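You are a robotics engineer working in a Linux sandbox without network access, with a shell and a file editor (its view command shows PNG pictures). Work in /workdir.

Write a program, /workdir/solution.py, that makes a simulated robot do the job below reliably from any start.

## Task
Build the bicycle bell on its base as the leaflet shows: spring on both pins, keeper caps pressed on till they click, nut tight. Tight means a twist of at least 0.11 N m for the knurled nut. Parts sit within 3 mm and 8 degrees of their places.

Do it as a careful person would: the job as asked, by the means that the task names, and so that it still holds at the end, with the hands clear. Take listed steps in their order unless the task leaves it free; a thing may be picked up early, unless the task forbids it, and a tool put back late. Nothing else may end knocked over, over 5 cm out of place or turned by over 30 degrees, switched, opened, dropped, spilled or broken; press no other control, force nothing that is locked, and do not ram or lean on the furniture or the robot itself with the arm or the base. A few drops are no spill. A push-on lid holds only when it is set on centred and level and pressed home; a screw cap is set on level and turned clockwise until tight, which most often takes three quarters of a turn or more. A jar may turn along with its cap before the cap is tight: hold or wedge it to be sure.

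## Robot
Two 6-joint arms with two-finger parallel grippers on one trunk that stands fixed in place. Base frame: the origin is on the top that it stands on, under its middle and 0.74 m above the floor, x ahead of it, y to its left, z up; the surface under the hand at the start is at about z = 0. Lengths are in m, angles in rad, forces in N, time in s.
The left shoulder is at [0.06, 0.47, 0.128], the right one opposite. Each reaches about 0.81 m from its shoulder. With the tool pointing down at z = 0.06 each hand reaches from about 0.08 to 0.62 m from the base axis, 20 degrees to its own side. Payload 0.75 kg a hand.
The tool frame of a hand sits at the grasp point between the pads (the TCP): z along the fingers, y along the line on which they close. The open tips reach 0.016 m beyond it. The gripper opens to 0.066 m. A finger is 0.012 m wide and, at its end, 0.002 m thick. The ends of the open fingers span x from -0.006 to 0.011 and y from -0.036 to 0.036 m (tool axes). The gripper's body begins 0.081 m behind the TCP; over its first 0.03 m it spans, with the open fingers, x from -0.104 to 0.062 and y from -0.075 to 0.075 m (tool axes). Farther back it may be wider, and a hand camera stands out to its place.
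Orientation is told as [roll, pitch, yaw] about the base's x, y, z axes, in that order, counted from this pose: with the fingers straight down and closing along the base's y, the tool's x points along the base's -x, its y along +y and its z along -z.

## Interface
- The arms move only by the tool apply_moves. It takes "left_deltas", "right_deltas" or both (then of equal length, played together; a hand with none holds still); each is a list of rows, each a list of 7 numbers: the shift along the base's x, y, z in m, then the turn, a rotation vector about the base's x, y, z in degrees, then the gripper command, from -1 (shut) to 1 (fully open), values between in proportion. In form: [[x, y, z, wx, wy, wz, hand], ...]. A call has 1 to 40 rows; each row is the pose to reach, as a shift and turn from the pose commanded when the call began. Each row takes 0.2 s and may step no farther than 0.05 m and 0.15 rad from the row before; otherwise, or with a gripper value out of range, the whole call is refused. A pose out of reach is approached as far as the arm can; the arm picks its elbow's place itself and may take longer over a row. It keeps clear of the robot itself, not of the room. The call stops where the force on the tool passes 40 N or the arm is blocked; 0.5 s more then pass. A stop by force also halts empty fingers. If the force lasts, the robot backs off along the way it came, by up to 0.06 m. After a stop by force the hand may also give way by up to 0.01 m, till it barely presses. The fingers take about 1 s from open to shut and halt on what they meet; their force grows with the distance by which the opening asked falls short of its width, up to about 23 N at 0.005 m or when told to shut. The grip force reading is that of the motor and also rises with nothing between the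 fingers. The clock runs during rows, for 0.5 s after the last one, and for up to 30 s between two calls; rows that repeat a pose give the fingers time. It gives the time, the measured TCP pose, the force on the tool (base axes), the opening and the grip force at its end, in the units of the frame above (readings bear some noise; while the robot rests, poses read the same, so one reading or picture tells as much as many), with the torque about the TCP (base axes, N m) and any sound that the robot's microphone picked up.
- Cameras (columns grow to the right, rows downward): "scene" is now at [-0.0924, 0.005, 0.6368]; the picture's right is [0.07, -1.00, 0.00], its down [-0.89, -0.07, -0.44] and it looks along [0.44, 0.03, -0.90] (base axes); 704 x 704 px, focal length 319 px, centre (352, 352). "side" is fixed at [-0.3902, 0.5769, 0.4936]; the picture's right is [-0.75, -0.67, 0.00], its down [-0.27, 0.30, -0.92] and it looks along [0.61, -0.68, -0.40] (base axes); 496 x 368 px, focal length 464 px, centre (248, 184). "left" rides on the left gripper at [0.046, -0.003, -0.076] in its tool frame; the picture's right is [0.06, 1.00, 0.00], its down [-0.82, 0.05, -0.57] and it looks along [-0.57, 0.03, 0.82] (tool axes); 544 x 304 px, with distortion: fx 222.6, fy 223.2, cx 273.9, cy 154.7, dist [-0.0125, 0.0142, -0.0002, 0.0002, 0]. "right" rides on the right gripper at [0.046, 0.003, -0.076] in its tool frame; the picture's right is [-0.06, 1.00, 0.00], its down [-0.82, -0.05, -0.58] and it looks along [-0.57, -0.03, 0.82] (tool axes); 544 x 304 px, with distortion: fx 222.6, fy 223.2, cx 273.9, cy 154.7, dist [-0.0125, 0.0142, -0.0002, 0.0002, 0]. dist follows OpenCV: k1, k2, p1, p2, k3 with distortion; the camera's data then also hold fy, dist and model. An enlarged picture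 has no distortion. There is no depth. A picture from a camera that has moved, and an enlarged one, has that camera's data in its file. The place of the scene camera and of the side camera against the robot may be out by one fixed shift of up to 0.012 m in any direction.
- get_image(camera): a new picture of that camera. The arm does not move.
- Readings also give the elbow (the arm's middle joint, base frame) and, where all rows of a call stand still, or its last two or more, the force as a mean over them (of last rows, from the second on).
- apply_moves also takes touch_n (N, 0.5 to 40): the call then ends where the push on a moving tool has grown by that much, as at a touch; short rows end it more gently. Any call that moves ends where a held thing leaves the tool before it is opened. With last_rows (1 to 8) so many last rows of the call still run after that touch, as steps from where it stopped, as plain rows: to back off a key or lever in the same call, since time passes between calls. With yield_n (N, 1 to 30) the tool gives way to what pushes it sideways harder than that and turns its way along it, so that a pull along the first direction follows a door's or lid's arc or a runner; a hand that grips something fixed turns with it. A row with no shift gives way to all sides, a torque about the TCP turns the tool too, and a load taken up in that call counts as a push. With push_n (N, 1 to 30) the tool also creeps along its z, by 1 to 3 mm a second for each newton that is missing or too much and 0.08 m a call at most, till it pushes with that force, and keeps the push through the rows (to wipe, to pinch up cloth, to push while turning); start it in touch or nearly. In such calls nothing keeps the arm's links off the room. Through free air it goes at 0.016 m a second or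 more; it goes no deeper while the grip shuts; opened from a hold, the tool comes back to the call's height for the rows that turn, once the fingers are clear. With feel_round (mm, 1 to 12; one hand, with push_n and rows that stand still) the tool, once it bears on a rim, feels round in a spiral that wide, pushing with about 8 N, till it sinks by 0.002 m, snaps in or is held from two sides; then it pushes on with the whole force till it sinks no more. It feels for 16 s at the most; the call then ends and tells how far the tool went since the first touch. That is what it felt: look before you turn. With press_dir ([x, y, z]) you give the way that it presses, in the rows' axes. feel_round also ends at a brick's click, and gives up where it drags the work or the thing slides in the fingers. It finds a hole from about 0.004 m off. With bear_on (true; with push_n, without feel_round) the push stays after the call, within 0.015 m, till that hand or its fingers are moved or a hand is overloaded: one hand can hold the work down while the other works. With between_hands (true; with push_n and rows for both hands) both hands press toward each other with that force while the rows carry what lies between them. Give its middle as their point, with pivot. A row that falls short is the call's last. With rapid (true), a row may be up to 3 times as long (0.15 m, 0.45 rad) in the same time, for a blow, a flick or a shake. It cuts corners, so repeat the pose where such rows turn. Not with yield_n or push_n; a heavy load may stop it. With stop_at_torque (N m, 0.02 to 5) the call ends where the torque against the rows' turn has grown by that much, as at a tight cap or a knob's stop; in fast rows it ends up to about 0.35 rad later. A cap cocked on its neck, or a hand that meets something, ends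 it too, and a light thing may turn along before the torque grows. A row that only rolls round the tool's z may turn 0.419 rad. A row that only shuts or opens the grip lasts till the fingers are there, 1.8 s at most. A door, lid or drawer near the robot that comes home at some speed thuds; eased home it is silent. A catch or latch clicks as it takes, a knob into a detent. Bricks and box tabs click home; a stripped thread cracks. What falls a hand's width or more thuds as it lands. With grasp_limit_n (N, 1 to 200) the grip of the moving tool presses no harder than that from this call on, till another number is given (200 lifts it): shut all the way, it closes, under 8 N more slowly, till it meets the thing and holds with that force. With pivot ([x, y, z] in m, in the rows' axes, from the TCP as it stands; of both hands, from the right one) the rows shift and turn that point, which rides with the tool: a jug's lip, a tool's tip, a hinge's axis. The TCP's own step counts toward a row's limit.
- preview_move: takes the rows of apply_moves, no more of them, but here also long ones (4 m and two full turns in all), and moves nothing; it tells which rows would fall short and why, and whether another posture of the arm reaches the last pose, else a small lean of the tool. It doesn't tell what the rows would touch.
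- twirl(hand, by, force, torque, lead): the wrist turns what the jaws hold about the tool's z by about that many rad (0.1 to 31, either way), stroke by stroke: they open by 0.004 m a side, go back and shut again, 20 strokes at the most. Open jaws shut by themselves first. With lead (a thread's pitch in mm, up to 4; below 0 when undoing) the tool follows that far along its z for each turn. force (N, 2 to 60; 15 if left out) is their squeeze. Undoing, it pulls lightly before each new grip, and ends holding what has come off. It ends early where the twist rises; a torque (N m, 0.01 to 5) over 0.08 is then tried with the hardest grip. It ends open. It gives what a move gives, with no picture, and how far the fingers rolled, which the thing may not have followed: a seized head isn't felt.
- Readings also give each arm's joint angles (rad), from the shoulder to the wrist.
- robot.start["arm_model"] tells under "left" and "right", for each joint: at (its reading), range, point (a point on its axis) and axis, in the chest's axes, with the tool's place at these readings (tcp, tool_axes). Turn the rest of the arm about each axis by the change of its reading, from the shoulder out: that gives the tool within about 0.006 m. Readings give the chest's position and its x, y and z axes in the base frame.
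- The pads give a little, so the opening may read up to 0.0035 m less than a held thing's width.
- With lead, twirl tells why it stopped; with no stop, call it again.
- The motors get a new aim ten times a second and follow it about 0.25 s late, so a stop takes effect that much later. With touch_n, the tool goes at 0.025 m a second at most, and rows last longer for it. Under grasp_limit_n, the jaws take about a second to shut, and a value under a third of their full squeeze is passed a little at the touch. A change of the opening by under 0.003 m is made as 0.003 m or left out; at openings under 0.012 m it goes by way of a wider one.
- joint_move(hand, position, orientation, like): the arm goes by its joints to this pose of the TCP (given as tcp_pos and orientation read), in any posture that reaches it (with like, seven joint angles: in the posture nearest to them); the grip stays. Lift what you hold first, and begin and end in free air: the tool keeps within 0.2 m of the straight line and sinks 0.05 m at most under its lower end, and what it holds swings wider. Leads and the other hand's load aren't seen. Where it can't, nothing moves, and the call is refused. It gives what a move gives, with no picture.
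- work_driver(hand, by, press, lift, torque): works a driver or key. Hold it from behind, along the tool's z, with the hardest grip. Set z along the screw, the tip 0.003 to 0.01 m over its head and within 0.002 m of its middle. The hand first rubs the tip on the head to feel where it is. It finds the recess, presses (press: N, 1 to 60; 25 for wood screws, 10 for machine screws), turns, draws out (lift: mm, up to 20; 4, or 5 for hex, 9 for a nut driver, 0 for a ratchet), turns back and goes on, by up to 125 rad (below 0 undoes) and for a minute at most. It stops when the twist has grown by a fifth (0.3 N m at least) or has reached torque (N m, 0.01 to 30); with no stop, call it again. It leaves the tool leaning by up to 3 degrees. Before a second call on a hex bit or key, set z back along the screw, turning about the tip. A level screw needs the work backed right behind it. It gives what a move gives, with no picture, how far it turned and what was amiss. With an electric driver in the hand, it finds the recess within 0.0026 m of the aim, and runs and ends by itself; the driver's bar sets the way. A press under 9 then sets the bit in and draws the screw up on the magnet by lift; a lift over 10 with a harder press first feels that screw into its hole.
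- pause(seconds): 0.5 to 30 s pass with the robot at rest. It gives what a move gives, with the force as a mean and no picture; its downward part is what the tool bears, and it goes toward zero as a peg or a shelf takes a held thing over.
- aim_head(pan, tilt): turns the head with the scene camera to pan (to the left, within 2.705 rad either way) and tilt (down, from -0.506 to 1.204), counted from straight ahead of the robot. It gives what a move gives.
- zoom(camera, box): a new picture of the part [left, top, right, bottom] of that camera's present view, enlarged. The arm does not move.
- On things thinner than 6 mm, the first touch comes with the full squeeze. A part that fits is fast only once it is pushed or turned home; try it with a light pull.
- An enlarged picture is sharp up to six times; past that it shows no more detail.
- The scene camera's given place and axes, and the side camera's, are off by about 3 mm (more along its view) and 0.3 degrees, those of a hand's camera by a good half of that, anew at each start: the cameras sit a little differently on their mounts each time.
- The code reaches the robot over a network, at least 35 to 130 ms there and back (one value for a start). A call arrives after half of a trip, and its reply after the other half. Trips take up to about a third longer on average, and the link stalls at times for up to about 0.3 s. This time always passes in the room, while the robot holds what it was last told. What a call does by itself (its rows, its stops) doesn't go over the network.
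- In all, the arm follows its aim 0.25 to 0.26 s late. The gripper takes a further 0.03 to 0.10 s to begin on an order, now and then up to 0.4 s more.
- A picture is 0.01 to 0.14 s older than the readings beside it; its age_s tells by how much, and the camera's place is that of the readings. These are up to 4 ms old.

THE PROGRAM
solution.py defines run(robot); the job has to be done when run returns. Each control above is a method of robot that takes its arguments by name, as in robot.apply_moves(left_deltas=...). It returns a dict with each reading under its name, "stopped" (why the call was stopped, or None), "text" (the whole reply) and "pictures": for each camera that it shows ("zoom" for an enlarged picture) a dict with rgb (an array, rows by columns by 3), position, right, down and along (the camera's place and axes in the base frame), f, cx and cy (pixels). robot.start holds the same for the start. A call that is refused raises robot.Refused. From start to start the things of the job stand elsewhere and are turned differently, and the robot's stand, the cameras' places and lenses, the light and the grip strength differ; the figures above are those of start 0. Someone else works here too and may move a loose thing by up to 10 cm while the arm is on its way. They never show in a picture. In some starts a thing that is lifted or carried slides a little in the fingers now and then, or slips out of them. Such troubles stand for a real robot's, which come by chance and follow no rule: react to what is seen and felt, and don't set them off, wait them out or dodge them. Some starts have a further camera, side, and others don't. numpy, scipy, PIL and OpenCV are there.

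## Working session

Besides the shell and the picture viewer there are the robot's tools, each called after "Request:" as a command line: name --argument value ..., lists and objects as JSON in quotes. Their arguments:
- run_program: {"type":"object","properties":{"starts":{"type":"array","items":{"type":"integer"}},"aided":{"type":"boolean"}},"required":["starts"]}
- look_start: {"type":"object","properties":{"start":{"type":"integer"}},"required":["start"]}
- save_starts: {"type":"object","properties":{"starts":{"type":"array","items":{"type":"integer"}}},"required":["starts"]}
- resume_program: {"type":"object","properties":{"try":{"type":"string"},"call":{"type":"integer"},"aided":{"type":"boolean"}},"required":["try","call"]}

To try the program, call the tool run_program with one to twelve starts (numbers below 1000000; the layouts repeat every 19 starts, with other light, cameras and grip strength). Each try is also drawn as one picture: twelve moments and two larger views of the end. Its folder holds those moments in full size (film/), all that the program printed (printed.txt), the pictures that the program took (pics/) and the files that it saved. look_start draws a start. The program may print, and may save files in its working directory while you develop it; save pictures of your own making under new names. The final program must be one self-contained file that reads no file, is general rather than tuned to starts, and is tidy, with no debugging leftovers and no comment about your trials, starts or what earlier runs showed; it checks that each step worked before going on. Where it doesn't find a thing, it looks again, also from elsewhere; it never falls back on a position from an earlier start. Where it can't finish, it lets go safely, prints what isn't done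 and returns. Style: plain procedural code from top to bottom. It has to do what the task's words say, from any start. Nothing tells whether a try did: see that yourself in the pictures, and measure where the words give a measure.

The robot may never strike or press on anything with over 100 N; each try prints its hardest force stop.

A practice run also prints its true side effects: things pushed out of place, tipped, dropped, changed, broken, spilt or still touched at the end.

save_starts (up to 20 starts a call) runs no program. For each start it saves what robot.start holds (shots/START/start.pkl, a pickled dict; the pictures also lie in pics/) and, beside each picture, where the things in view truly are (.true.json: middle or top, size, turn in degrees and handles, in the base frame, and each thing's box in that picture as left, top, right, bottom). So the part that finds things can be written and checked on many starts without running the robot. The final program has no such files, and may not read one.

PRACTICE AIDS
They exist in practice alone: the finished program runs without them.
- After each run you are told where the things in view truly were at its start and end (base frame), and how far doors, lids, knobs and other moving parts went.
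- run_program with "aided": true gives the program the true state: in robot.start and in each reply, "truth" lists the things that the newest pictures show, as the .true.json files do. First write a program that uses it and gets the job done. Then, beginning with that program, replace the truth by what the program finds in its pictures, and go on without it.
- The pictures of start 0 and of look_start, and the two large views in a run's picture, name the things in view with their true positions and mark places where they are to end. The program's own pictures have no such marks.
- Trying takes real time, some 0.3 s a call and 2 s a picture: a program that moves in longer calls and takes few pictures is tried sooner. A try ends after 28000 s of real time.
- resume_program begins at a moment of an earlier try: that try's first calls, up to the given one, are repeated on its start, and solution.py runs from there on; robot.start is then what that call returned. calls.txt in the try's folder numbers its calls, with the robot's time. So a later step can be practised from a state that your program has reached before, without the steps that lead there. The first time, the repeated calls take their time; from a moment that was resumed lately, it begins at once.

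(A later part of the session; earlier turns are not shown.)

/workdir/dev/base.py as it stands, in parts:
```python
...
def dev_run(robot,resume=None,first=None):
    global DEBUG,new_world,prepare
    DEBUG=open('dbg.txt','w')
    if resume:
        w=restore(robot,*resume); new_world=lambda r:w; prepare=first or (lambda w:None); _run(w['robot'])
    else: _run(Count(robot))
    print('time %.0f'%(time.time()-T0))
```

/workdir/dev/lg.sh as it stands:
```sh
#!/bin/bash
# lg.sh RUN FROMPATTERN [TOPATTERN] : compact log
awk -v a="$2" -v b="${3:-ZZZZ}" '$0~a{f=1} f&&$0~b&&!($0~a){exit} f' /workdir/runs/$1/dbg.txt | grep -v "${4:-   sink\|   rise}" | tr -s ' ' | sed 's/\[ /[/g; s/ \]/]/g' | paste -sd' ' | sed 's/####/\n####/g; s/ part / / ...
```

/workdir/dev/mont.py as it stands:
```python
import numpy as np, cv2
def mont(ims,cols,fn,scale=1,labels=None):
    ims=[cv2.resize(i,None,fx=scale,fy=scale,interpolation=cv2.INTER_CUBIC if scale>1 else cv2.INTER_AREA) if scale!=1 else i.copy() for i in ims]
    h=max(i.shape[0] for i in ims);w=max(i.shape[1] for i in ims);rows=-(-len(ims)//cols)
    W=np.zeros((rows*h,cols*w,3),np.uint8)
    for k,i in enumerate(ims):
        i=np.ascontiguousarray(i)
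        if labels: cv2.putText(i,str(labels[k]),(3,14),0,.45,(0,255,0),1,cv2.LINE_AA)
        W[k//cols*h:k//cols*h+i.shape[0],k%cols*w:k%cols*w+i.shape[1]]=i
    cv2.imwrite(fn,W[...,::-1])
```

Request:
run_program --starts '[16,18,13,6,2,3]' --aided true

```text
start 16: the program ran to its end; ended at 1018 s after 1008 calls; force stops 0; side effects: none; picture: runs/018_start16/film.png
truly, at the start (base frame, m): thumb lever middle [0.246, 0.211, 0.032], turned -73.0 degrees; return spring middle [0.281, 0.12, 0.025], turned -73.0 degrees; step gear middle [0.159, 0.193, 0.027], turned -73.0 degrees; bell rotor middle [0.135, -0.067, 0.013], turned 154.0 degrees; striker ring middle [0.208, -0.17, 0.025], turned -78.0 degrees; striker ring middle [0.22, -0.224, 0.025], turned -78.0 degrees; bell dome middle [0.082, -0.146, 0.018], turned -90.0 degrees; keeper cap middle [0.231, -0.273, 0.024], turned -78.0 degrees; keeper cap middle [0.24, -0.317, 0.024], turned -78.0 degrees; knurled nut middle [0.187, -0.408, 0.007], turned 100.0 degrees; dome board middle [0.277, -0.227, 0.013], turned -78.0 degrees; gear board middle [0.223, 0.155, 0.016], turned -73.0 degrees; leaflet middle [0.551, -0.099, 0.133], turned -77.0 degrees
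truly, at the end (base frame, m): thumb lever middle [0.211, 0.02, 0.087], turned -89.0 degrees; return spring middle [0.201, -0.011, 0.081], turned -96.0 degrees; step gear middle [0.24, -0.01, 0.082], turned -179.0 degrees; bell rotor middle [0.22, -0.01, 0.091], turned -89.0 degrees; striker ring middle [0.219, 0.011, 0.093], turned -90.0 degrees; striker ring middle [0.221, -0.031, 0.093], turned -68.0 degrees; bell dome middle [0.22, -0.01, 0.106], turned -127.0 degrees; keeper cap middle [0.22, 0.011, 0.1], turned -74.0 degrees; keeper cap middle [0.221, -0.031, 0.1], turned -47.0 degrees; knurled nut middle [0.22, -0.01, 0.134], turned -174.0 degrees; dome board middle [0.277, -0.227, 0.013], turned -78.0 degrees; gear board middle [0.223, 0.155, 0.016], turned -73.0 degrees; stock pack middle [0.622, -0.57, 0.03], turned -98.0 degrees
Trouble with the nut: it does not sit at its place
Trouble with the nut: stopped in row 2 (right hand): the held thing left the tool; the commanded pose is now the measured one
Trouble with the nut: it has left the fingers
Trouble with the nut: what was taken for it is something else
Trouble with the nut: it was not at its place
Trouble with the nut: it was not at its place
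Trouble with the nut: no hand can take it
Trouble with the nut: no hand can take it
Stopped: the nut could not be fitted
Not fitted: nut
time 856

start 18: the program ran to its end; ended at 888 s after 999 calls; force stops 0; side effects: none; picture: runs/018_start18/film.png
truly, at the start (base frame, m): thumb lever middle [0.269, 0.217, 0.032], turned -118.0 degrees; return spring middle [0.23, 0.127, 0.025], turned -118.0 degrees; step gear middle [0.195, 0.265, 0.027], turned -118.0 degrees; bell rotor middle [0.141, -0.071, 0.013], turned -170.0 degrees; striker ring middle [0.062, -0.16, 0.025], turned -100.0 degrees; striker ring middle [0.052, -0.214, 0.025], turned -100.0 degrees; bell dome middle [0.247, -0.11, 0.018], turned 92.0 degrees; keeper cap middle [0.043, -0.264, 0.024], turned -100.0 degrees; keeper cap middle [0.035, -0.308, 0.024], turned -100.0 degrees; knurled nut middle [0.153, -0.338, 0.021], turned -91.0 degrees; leaflet middle [0.496, 0.025, 0.133], turned -96.0 degrees; gear board middle [0.213, 0.193, 0.016], turned -118.0 degrees; dome board middle [0.103, -0.239, 0.013], turned -100.0 degrees
truly, at the end (base frame, m): thumb lever middle [0.161, 0.07, 0.087], turned -89.0 degrees; return spring middle [0.15, 0.039, 0.081], turned -94.0 degrees; step gear middle [0.191, 0.04, 0.082], turned 163.0 degrees; bell rotor middle [0.157, 0.048, 0.095], turned -167.0 degrees; striker ring middle [0.139, 0.044, 0.105], turned -143.0 degrees; striker ring middle [0.176, 0.053, 0.089], turned -55.0 degrees; bell dome middle [0.247, -0.11, 0.018], turned 92.0 degrees; keeper cap middle [0.141, 0.045, 0.111], turned 52.0 degrees; keeper cap middle [0.178, 0.054, 0.095], turned -19.0 degrees; knurled nut middle [0.153, -0.338, 0.021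], turned -91.0 degrees; gear board middle [0.214, 0.191, 0.016], turned -118.0 degrees; dome board middle [0.103, -0.239, 0.013], turned -100.0 degrees; stock pack middle [0.572, -0.52, 0.03], turned -98.0 degrees
Trouble with the second cap: it does not sit at its place
Trouble with the second cap: it does not sit at its place
Trouble with the second cap: it does not sit at its place
Trouble with the second cap: it does not sit at its place
Trouble with the second cap: it does not sit at its place
Trouble with the second cap: it was not at its place
Trouble with the second cap: no hand can take it
Trouble with the second cap: no hand can take it
Stopped: the second cap could not be fitted
Not fitted: second cap, dome, nut
time 949

start 13: the program ran to its end; ended at 1570 s after 1168 calls; force stops 0; side effects: none; picture: runs/018_start13/film.png
truly, at the start (base frame, m): thumb lever middle [0.291, 0.326, 0.032], turned -73.0 degrees; return spring middle [0.326, 0.235, 0.025], turned -73.0 degrees; step gear middle [0.204, 0.307, 0.027], turned -73.0 degrees; bell rotor middle [0.312, 0.038, 0.013], turned 13.0 degrees; striker ring middle [0.172, -0.151, 0.025], turned -106.0 degrees; striker ring middle [0.157, -0.204, 0.025], turned -106.0 degrees; bell dome middle [0.085, -0.141, 0.018], turned -3.0 degrees; keeper cap middle [0.143, -0.252, 0.024], turned -106.0 degrees; keeper cap middle [0.131, -0.295, 0.024], turned -106.0 degrees; knurled nut middle [0.348, -0.022, 0.007], turned 128.0 degrees; dome board middle [0.206, -0.233, 0.013], turned -106.0 degrees; gear board middle [0.268, 0.269, 0.016], turned -73.0 degrees; leaflet middle [0.558, 0.01, 0.133], turned -105.0 degrees
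truly, at the end (base frame, m): thumb lever middle [0.211, 0.071, 0.087], turned -90.0 degrees; return spring middle [0.202, 0.039, 0.081], turned -95.0 degrees; step gear middle [0.24, 0.04, 0.082], turned -67.0 degrees; bell rotor middle [0.22, 0.04, 0.091], turned 108.0 degrees; striker ring middle [0.227, 0.019, 0.093], turned 10.0 degrees; striker ring middle [0.213, 0.059, 0.093], turned 122.0 degrees; bell dome middle [0.22, 0.04, 0.106], turned -145.0 degrees; keeper cap middle [0.227, 0.02, 0.1], turned 169.0 degrees; keeper cap middle [0.214, 0.06, 0.1], turned 127.0 degrees; knurled nut middle [0.22, 0.04, 0.131], turned 31.0 degrees; gear board middle [0.269, 0.269, 0.016], turned -73.0 degrees; dome board middle [0.206, -0.233, 0.013], turned -106.0 degrees; stock pack middle [0.622, -0.52, 0.03], turned -98.0 degrees
Trouble with the rotor: it does not go onto its pin
Trouble with the nut: stopped in row 1 (left hand): the held thing left the tool; the commanded pose is now the measured one
Trouble with the nut: it was not at its place
Trouble with the nut: it was not at its place
Trouble with the nut: it was not at its place
Trouble with the nut: what was taken for it is something else
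Trouble with the nut: no hand can take it
Trouble with the nut: no hand can take it
Trouble with the nut: no hand can take it
Stopped: the nut could not be fitted
Not fitted: nut
time 1252

start 6: the program ran to its end; ended at 1525 s after 1100 calls; force stops 0; side effects: none; picture: runs/018_start6/film.png
truly, at the start (base frame, m): thumb lever middle [0.273, 0.304, 0.032], turned -57.0 degrees; return spring middle [0.332, 0.227, 0.025], turned -57.0 degrees; step gear middle [0.195, 0.262, 0.027], turned -57.0 degrees; bell rotor middle [0.256, 0.119, 0.027], turned -111.0 degrees; striker ring middle [0.197, -0.189, 0.025], turned -78.0 degrees; striker ring middle [0.209, -0.242, 0.025], turned -78.0 degrees; bell dome middle [0.411, -0.034, 0.018], turned 180.0 degrees; keeper cap middle [0.22, -0.291, 0.024], turned -78.0 degrees; keeper cap middle [0.229, -0.335, 0.024], turned -78.0 degrees; knurled nut middle [0.144, 0.004, 0.007], turned 24.0 degrees; gear board middle [0.267, 0.244, 0.016], turned -57.0 degrees; dome board middle [0.266, -0.245, 0.013], turned -78.0 degrees; leaflet middle [0.592, 0.067, 0.133], turned -85.0 degrees
truly, at the end (base frame, m): thumb lever middle [0.261, 0.07, 0.087], turned -89.0 degrees; return spring middle [0.251, 0.039, 0.081], turned -95.0 degrees; step gear middle [0.291, 0.04, 0.082], turned -32.0 degrees; bell rotor middle [0.27, 0.04, 0.091], turned -90.0 degrees; striker ring middle [0.271, 0.019, 0.093], turned 113.0 degrees; striker ring middle [0.27, 0.061, 0.093], turned 158.0 degrees; bell dome middle [0.411, -0.034, 0.018], turned 180.0 degrees; keeper cap middle [0.271, 0.019, 0.1], turned 164.0 degrees; keeper cap middle [0.27, 0.061, 0.1], turned 166.0 degrees; knurled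 nut middle [0.144, 0.004, 0.007], turned 24.0 degrees; gear board middle [0.268, 0.244, 0.016], turned -57.0 degrees; dome board middle [0.266, -0.245, 0.013], turned -78.0 degrees
Trouble with the second cap: it does not sit at its place
Trouble with the second cap: it was not found
Trouble with the second cap: it was not found
Trouble with the second cap: it was not found
Trouble with the second cap: what was taken for it is something else
Trouble with the second cap: it was not found
Trouble with the second cap: what was taken for it is something else
Trouble with the second cap: it was not found
Stopped: the second cap could not be fitted
Not fitted: second cap, dome, nut
time 1114

start 2: the program ran to its end; ended at 1192 s after 1115 calls; force stops 0; side effects: none; picture: runs/018_start2/film.png
truly, at the start (base frame, m): thumb lever middle [0.385, 0.35, 0.032], turned -116.0 degrees; return spring middle [0.348, 0.259, 0.025], turned -116.0 degrees; step gear middle [0.309, 0.395, 0.027], turned -116.0 degrees; bell rotor middle [0.313, 0.199, 0.014], turned -132.0 degrees; striker ring middle [0.292, -0.083, 0.025], turned -89.0 degrees; striker ring middle [0.293, -0.138, 0.025], turned -89.0 degrees; bell dome middle [0.332, -0.322, 0.018], turned 95.0 degrees; keeper cap middle [0.294, -0.188, 0.024], turned -89.0 degrees; keeper cap middle [0.295, -0.233, 0.024], turned -89.0 degrees; knurled nut middle [0.236, -0.016, 0.007], turned -32.0 degrees; dome board middle [0.349, -0.153, 0.013], turned -89.0 degrees; gear board middle [0.33, 0.324, 0.016], turned -116.0 degrees; leaflet middle [0.592, 0.075, 0.133], turned -89.0 degrees
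truly, at the end (base frame, m): thumb lever middle [0.311, 0.121, 0.087], turned -90.0 degrees; return spring middle [0.302, 0.089, 0.081], turned -95.0 degrees; step gear middle [0.341, 0.09, 0.082], turned -113.0 degrees; bell rotor middle [0.32, 0.09, 0.091], turned 105.0 degrees; striker ring middle [0.314, 0.111, 0.093], turned 35.0 degrees; striker ring middle [0.325, 0.07, 0.093], turned 94.0 degrees; bell dome middle [0.32, 0.089, 0.106], turned -71.0 degrees; keeper cap middle [0.314, 0.111, 0.1], turned 155.0 degrees; keeper cap middle [0.325, 0.07, 0.1], turned 130.0 degrees; knurled nut middle [0.236, -0.016, 0.007], turned -32.0 degrees; gear board middle [0.331, 0.323, 0.016], turned -116.0 degrees; dome board middle [0.349, -0.153, 0.013], turned -89.0 degrees
Trouble with the nut: it was not at its place
Trouble with the nut: it was not at its place
Trouble with the nut: it was not at its place
Trouble with the nut: it was not at its place
Trouble with the nut: it was not at its place
Trouble with the nut: it was not at its place
Trouble with the nut: it was not at its place
Trouble with the nut: it was not at its place
Stopped: the nut could not be fitted
Not fitted: nut
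time 966

start 3: the program ran to its end; ended at 862 s after 780 calls; force stops 0; side effects: none; picture: runs/018_start3/film.png
truly, at the start (base frame, m): thumb lever middle [0.198, 0.261, 0.032], turned -63.0 degrees; return spring middle [0.249, 0.177, 0.025], turned -63.0 degrees; step gear middle [0.117, 0.227, 0.027], turned -63.0 degrees; bell rotor middle [0.311, -0.015, 0.013], turned 2.0 degrees; striker ring middle [0.137, -0.156, 0.025], turned -94.0 degrees; striker ring middle [0.133, -0.211, 0.025], turned -94.0 degrees; bell dome middle [0.301, -0.341, 0.025], turned -130.0 degrees; keeper cap middle [0.129, -0.26, 0.024], turned -94.0 degrees; keeper cap middle [0.126, -0.305, 0.024], turned -94.0 degrees; knurled nut middle [0.073, -0.033, 0.007], turned 12.0 degrees; dome board middle [0.187, -0.23, 0.013], turned -94.0 degrees; leaflet middle [0.494, 0.0, 0.133], turned -78.0 degrees; stock pack middle [0.572, -0.52, 0.03], turned -98.0 degrees
truly, at the end (base frame, m): thumb lever middle [0.162, 0.071, 0.087], turned -92.0 degrees; return spring middle [0.152, 0.039, 0.081], turned 86.0 degrees; step gear middle [0.191, 0.04, 0.082], turned -99.0 degrees; bell rotor middle [0.17, 0.04, 0.091], turned -99.0 degrees; striker ring middle [0.246, -0.464, 0.002], turned 29.0 degrees; striker ring middle [0.167, 0.019, 0.093], turned -11.0 degrees; bell dome middle [0.301, -0.341, 0.025], turned -130.0 degrees; keeper cap middle [0.189, 0.049, 0.092], turned 46.0 degrees; keeper cap middle [0.126, -0.305, 0.024], turned -94.0 degrees; knurled nut middle [0.073, -0.033, 0.007], turned 12.0 degrees; dome board middle [0.187, -0.23, 0.013], turned -94.0 degrees; gear board middle [0.186, 0.201, 0.016], turned -63.0 degrees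; stock pack middle [0.572, -0.52, 0.03], turned -98.0 degrees
Trouble with the first cap: it does not sit at its place
Trouble with the first cap: what was taken for it is something else
Trouble with the first cap: what was taken for it is something else
Trouble with the first cap: what was taken for it is something else
Trouble with the first cap: what was taken for it is something else
Trouble with the first cap: what was taken for it is something else
Trouble with the first cap: no hand can take it
Trouble with the first cap: no hand can take it
Stopped: the first cap could not be fitted
Not fitted: first cap, second cap, dome, nut
time 798
```

```bash
cd /workdir
for s in 16 13; do echo "=== $s"; dev/lg.sh 018_start$s "checkpoint.*dome" "MISHAP nut" "   sink\|   rise\|travel\|TRUTH" | cut -c1-2600; done; grep TRUTH runs/018_start16/dbg.txt | tail -2 | cut -c1-600
```

```text
=== 16

#### checkpoint 630 dome t=492 v161 v162 identify dome right [83.05 -147.04 17.25] 0.18 0.56 == plan dome 0.03 right 0.0 v163 fixed 0.56 [0.61 -0.69 0.31 -0.21 -0.27 0.63] [6.3 -4.48 -1.8] [-2.42 1.68 3.73] v164 fixed 0.6 [0.05 -0. -0.03 0.13 0.43 0.08] [6.37 -4.24 -2.07] [-2.09 1.57 3.1] v165 fixed 0.61 [-0.56 -0.25 -0.35 -0.06 -0.02 -0.52] [5.33 -3.94 -2.08] [-2.54 1.57 3.02] v166 dome 0.47 [-3.99 1.54 -1.35 -0.37 -0.13 -0.5] v167 dome 0.54 [0.29 0.01 0.42 0.25 -0.36 -1.5] v168 dome 0.58 [0.31 -0.11 0.46 0.27 -0.1 0.29] shut 22.6 v169 dome 0.63 [0.17 0.18 0.38 0.39 0.05 0.66] v170 dome 0.58 [-0.27 -0.08 -0.25 -0.06 0. -0.63] v171 dome 0.6 [-0.26 0.3 0.06 -0.05 0.18 -0.66] at [-2.4 4.07 68.26 -2.65 1.82 -0.72] v172 dome 0.59 [0.28 -0.09 0.15 0.04 -0.28 -1.46] at [0.02 -0.72 36.42 0.12 -0.18 -1.43] v173 dome 0.6 [-0.05 0.22 -0.09 0.02 0.04 -0.94] at [0.16 -0.35 24.22 0.37 -0.16 -0.99]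 short 0.3 seated True [-0.15 0.22 0.69 0.96 -0.31 -0.15] open True [-0.24 -0.98 -1.69] v174 dome 0.47 [0.01 -0.63 0.59 -0.03 0.12 -5.89] sits dome [0.01 0.03 1.29] 0 0.94 
#### checkpoint 713 nut t=543 v175 v176 identify nut right [190.87 -407.16 3.57] 3.69 0.61 == plan nut 0.65 right 0.0 v177 nut 0.51 [0.58 0.54 -3.28 1.91 -2.05 -0.11] v178 nut 0.44 [0.12 -0.64 0.22 0.45 0.51 -0.23] v179 nut 0.37 [0.68 -0.1 0.35 0.02 -0.02 0.1] shut 14.0 v180 nut 0.48 [-0.04 0.27 -1.26 -0.21 -0.34 -0.56] v181 nut 0.47 [0.46 0.27 0.12 0.09 -0.21 -0.33] v182 nut 0.42 [0.16 -0.19 -0.4 0.69 -0.03 -0.86] v183 fixed 0.58 [0.26 -0.38 0.55 0.01 -0.02 -0.] [5.9 -3.75 -1.73] [-2.51 1.51 3.54] v184 fixed 0.48 [0. 0.02 -0.19 -0. -0. -0.] [5.67 -3.35 -2.28] [-2.49 1.52 3.54] at [-0.03 2.23 61.65 -0.51 1.04 -1.05] v185 nut 0.44 [0.14 0.36 -0.21 -0.08 -0.5 -0.77] v186 fixed 0.65 [-0.24 0.44 -0.18 -0.01 -0.01 0.] [5.66 -3.38 -2.09] [-2.49 1.52 3.54] v187 fixed 0.67 [-0.02 0.01 0.02 -0. 0. 0.] [5.92 -3.84 -1.91] [-2.49 1.51 3.54] at [0.25 -1.28 27.38 -0.31 -0.26 -0.7] v188 nut 0.42 [0.26 -0.15 0.34 -0.45 0.5 -0.74] v189 fixed 0.62 [0.13 0.18 0.4 -0. -0. -0.] [5.93 -3.84 -1.93] [-2.49 1.51 3.54] v190 fixed 0.71 [0.02 0.02 -0.03 -0. -0. -0.] [5.81 -4.03 -2.33] [-2.48 1.51 3.54] at [0.1 -0.61 13.22 -0.12 0.65 -0.79] press 3 3.8 [2.9, 6.6, 6.4] at [-0.05 0.06 2.39 0.43 0.47 -0.88] 
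#### checkpoint 772 twirl t=583 REPLY the grip shut on nothing fingers rolled: 5.882 | strokes: 7 | stopped: the grip shut on nothing v191 twirl the grip shut on nothing [-3.41 2.34 12.87 -0.42 1.29 -128.54] seated True [-3.41 2.34 12.87 -0.42 1.29 -128.54] open True [0.23 0.12 -0.] v192 fixed 0.59 [-2.09 -2.55 -0.48 0.02 0.05 -0.] [5.79 -4.05 -2.3] [-2.48 1.51 3.54] v193 fixed 0.69 [0.06 0.01 0.09 0. 0. 0.] [7.8 -1.46 -1.82] [-2.53 1.51 3.54] v194 nut 0.42 [3.88 0.54 -7.76 -0.22 0.29 -1.72] sits nut [-0.08 1.86 5.11] 0 1.18
=== 13

#### checkpoint 818 dome t=682 v194 v195 identify dome right [81.79 -138.83 18.25] 1.03 0.69 == plan dome 0.45 right -12.0 v196 fixed 0.62 [0.55 2.55 0.42 0.27 -0.37 0.09] [-5.23 3.88 -1.54] [0.1 -0.45 -4.61] v197 fixed 0.66 [-0.06 -0.1 0.02 -0.12 0.08 -0.32] [-5.06 1.87 -1.91] [0.36 -0.07 -4.7] v198 fixed 0.65 [0.18 0.26 -0. -0.22 -0.01 -0.16] [-5.14 1.71 -1.94] [0.32 -0.21 -4.38] v199 dome 0.59 [-1.81 -5.03 0.02 -2.8 0.75 0.63] v200 dome 0.5 [0.36 0.81 0.46 -0.32 0.63 0.86] v201 dome 0.61 [0.15 0.56 -0.66 1.46 0.37 -0.44] shut 21.6 v202 dome 0.63 [-0.09 0.1 0.05 0.03 -0.14 -1.67] v203 dome 0.61 [-0.01 0.16 0.51 -0.18 -0.07 -0.12] v204 dome 0.63 [0.49 -0.47 -0.37 -0.11 0.09 -0.73] at [-2.91 -2.09 67.53 -2.72 3.08 -0.33] v205 dome 0.62 [0.1 0.2 -0.2 0.08 -0.04 -0.38] at [0.17 -0.77 38.33 0.24 -0.2 -0.39] v206 dome 0.62 [0.32 0.03 0.51 0.03 -0.04 -0.19] at [0.11 -0.8 22.74 0.43 -0.05 -0.42] short 0.81 seated True [-0.22 -0.56 1.25 0.91 -0.27 -0.45] open True [0.19 -0.43 -0.8] v207 dome 0.62 [0.29 -0.38 -1.13 -0.2 0.19 3.37] sits dome [0.18 -0.49 0.08] 0 0.72 
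#### checkpoint 897 nut t=750 v208 v209 identify nut right [341.56 -25.89 4.58] 10.74 0.72 == plan nut 0.14 left 0.0 v210 nut 0.56 [-4.16 0.11 -2.56 2.13 -0.37 -0.63] v211 nut 0.41 [-0.57 0.05 -1.23 2.94 -0.34 -0.86] v212 nut 0.39 [0.57 0.43 -0.2 1.89 -1.46 0.09] shut 14.9 v213 nut 0.34 [0.46 0.13 0.52 3.13 -1.47 -0.76] v214 nut 0.36 [-0. -0.05 -0.4 -0.39 0.06 0.3] v215 nut 0.35 [0.2 -0.35 0.83 0.44 -0.54 -0.31] v216 fixed 0.6 [-0.97 -0.08 -0.52 0.02 0.04 -0.] [-5.57 4.89 0.95] [-5.91 0.76 1.72] v217 fixed 0.4 [0.06 -0.03 -0.08 0. 0.02 -0.] [-4.68 5. 1.47] [-5.88 0.72 1.72] at [2.02 0.84 42.38 3. -0.86 -0.58] v218 nut 0.38 [-0.3 0.02 0.12 0.42 0.04 0.26] v219 fixed 0.68 [-0.41 0.3 -0.51 0.01 -0.01 0.] [-4.77 5.04 1.55] [-5.86 0.71 1.72] v220 fixed 0.66 [0.02 -0.04 0. -0. -0. -0.] [-4.36 4.75 2.05] [-5.87 0.71 1.72] at [0.39 0.9 28.6 0.45 -0.19 0.37] v221 nut 0.36 [-0.15 0.18 0.02 -0.34 0.89 -1.22] v222 fixed 0.69 [-0.34 -0.01 0.18 -0. 0. 0.] [-4.38 4.79 2.05] [-5.87 0.71 1.72] v223 fixed 0.7 [0. -0.03 0.01 -0. -0. 0.] [-4.04 4.8 1.87] [-5.87 0.71 1.72] at [0.18 0.32 13.65 -0.94 0.91 -1.27] press 3 1.8 [1.1, -5.3, 1.4] at [-0.66 -0.09 4.93 -1.67 0.72 -1.24] 
#### checkpoint 958 twirl t=807 REPLY None fingers rolled: 12.619 | strokes: 7 v224 twirl None [2.74 -1.4 6.5 -0.49 5.28 60.49] REPLY None fingers rolled: 11.537 | strokes: 7 v225 twirl None [3.87 -2.31 3.87 -0.32 5.48 63.1] REPLY None fingers rolled: 4.485 | strokes: 4 v226 twirl None [5.31 -5.85 -10.43 -0.38 3.03 38.] REPLY the grip shut on nothing fingers rolled: 4.503 | strokes: 4 | stopped: the grip shut on nothing v227 twirl the grip shut on nothing [8.44 -7.64 -12.26 -0.39 3.02 47.52] seated True [8.44 -7.64 -12.26 -0.39 3.02 47.52] open False [-0.94 -1.19 2.12] REPLY stopped in row 1 (left hand): the held thing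 left the tool; the commanded pose is now the measured one stopped in row 1 (left hand): the held thing left the tool; the commanded pose is now the measured one
  TRUTH bell yaw -89.8 lever [0.211, 0.02] z[0.078, 0.095] y-89 t0; spring [0.201, -0.011] z[0.078, 0.085] y-96 t0; gear [0.24, -0.01] z[0.078, 0.087] y-179 t0; rotor [0.22, -0.01] z[0.078, 0.104] y-89 t0; ring [0.219, 0.011] z[0.092, 0.095] y-90 t0; ring [0.221, -0.031] z[0.092, 0.095] y-68 t0; dome [0.22, -0.011] z[0.088, 0.123] y-125 t0; cap [0.22, 0.011] z[0.096, 0.104] y-74 t0; cap [0.221, -0.031] z[0.096, 0.104] y-47 t0
  TRUTH bell yaw -89.8 lever [0.211, 0.02] z[0.078, 0.095] y-89 t0; spring [0.201, -0.011] z[0.078, 0.085] y-96 t0; gear [0.24, -0.01] z[0.078, 0.087] y-179 t0; rotor [0.22, -0.01] z[0.078, 0.104] y-89 t0; ring [0.219, 0.011] z[0.092, 0.095] y-90 t0; ring [0.221, -0.031] z[0.092, 0.095] y-68 t0; dome [0.22, -0.011] z[0.088, 0.123] y-125 t0; cap [0.22, 0.011] z[0.096, 0.104] y-74 t0; cap [0.221, -0.031] z[0.096, 0.104] y-47 t0; nut [0.22, -0.01] z[0.127, 0.141] y-180 t0
```

```bash
cd /workdir; wc -l src/*.py dev/base.py
```

```text
   20 src/00_head.py
  229 src/10_geom.py
  237 src/20_shapes.py
  170 src/30_fit.py
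  199 src/40_arm.py
  114 src/50_clear.py
  251 src/60_see.py
  200 src/70_plan.py
  333 src/80_act.py
  216 src/90_run.py
   60 dev/base.py
 2029 total
```

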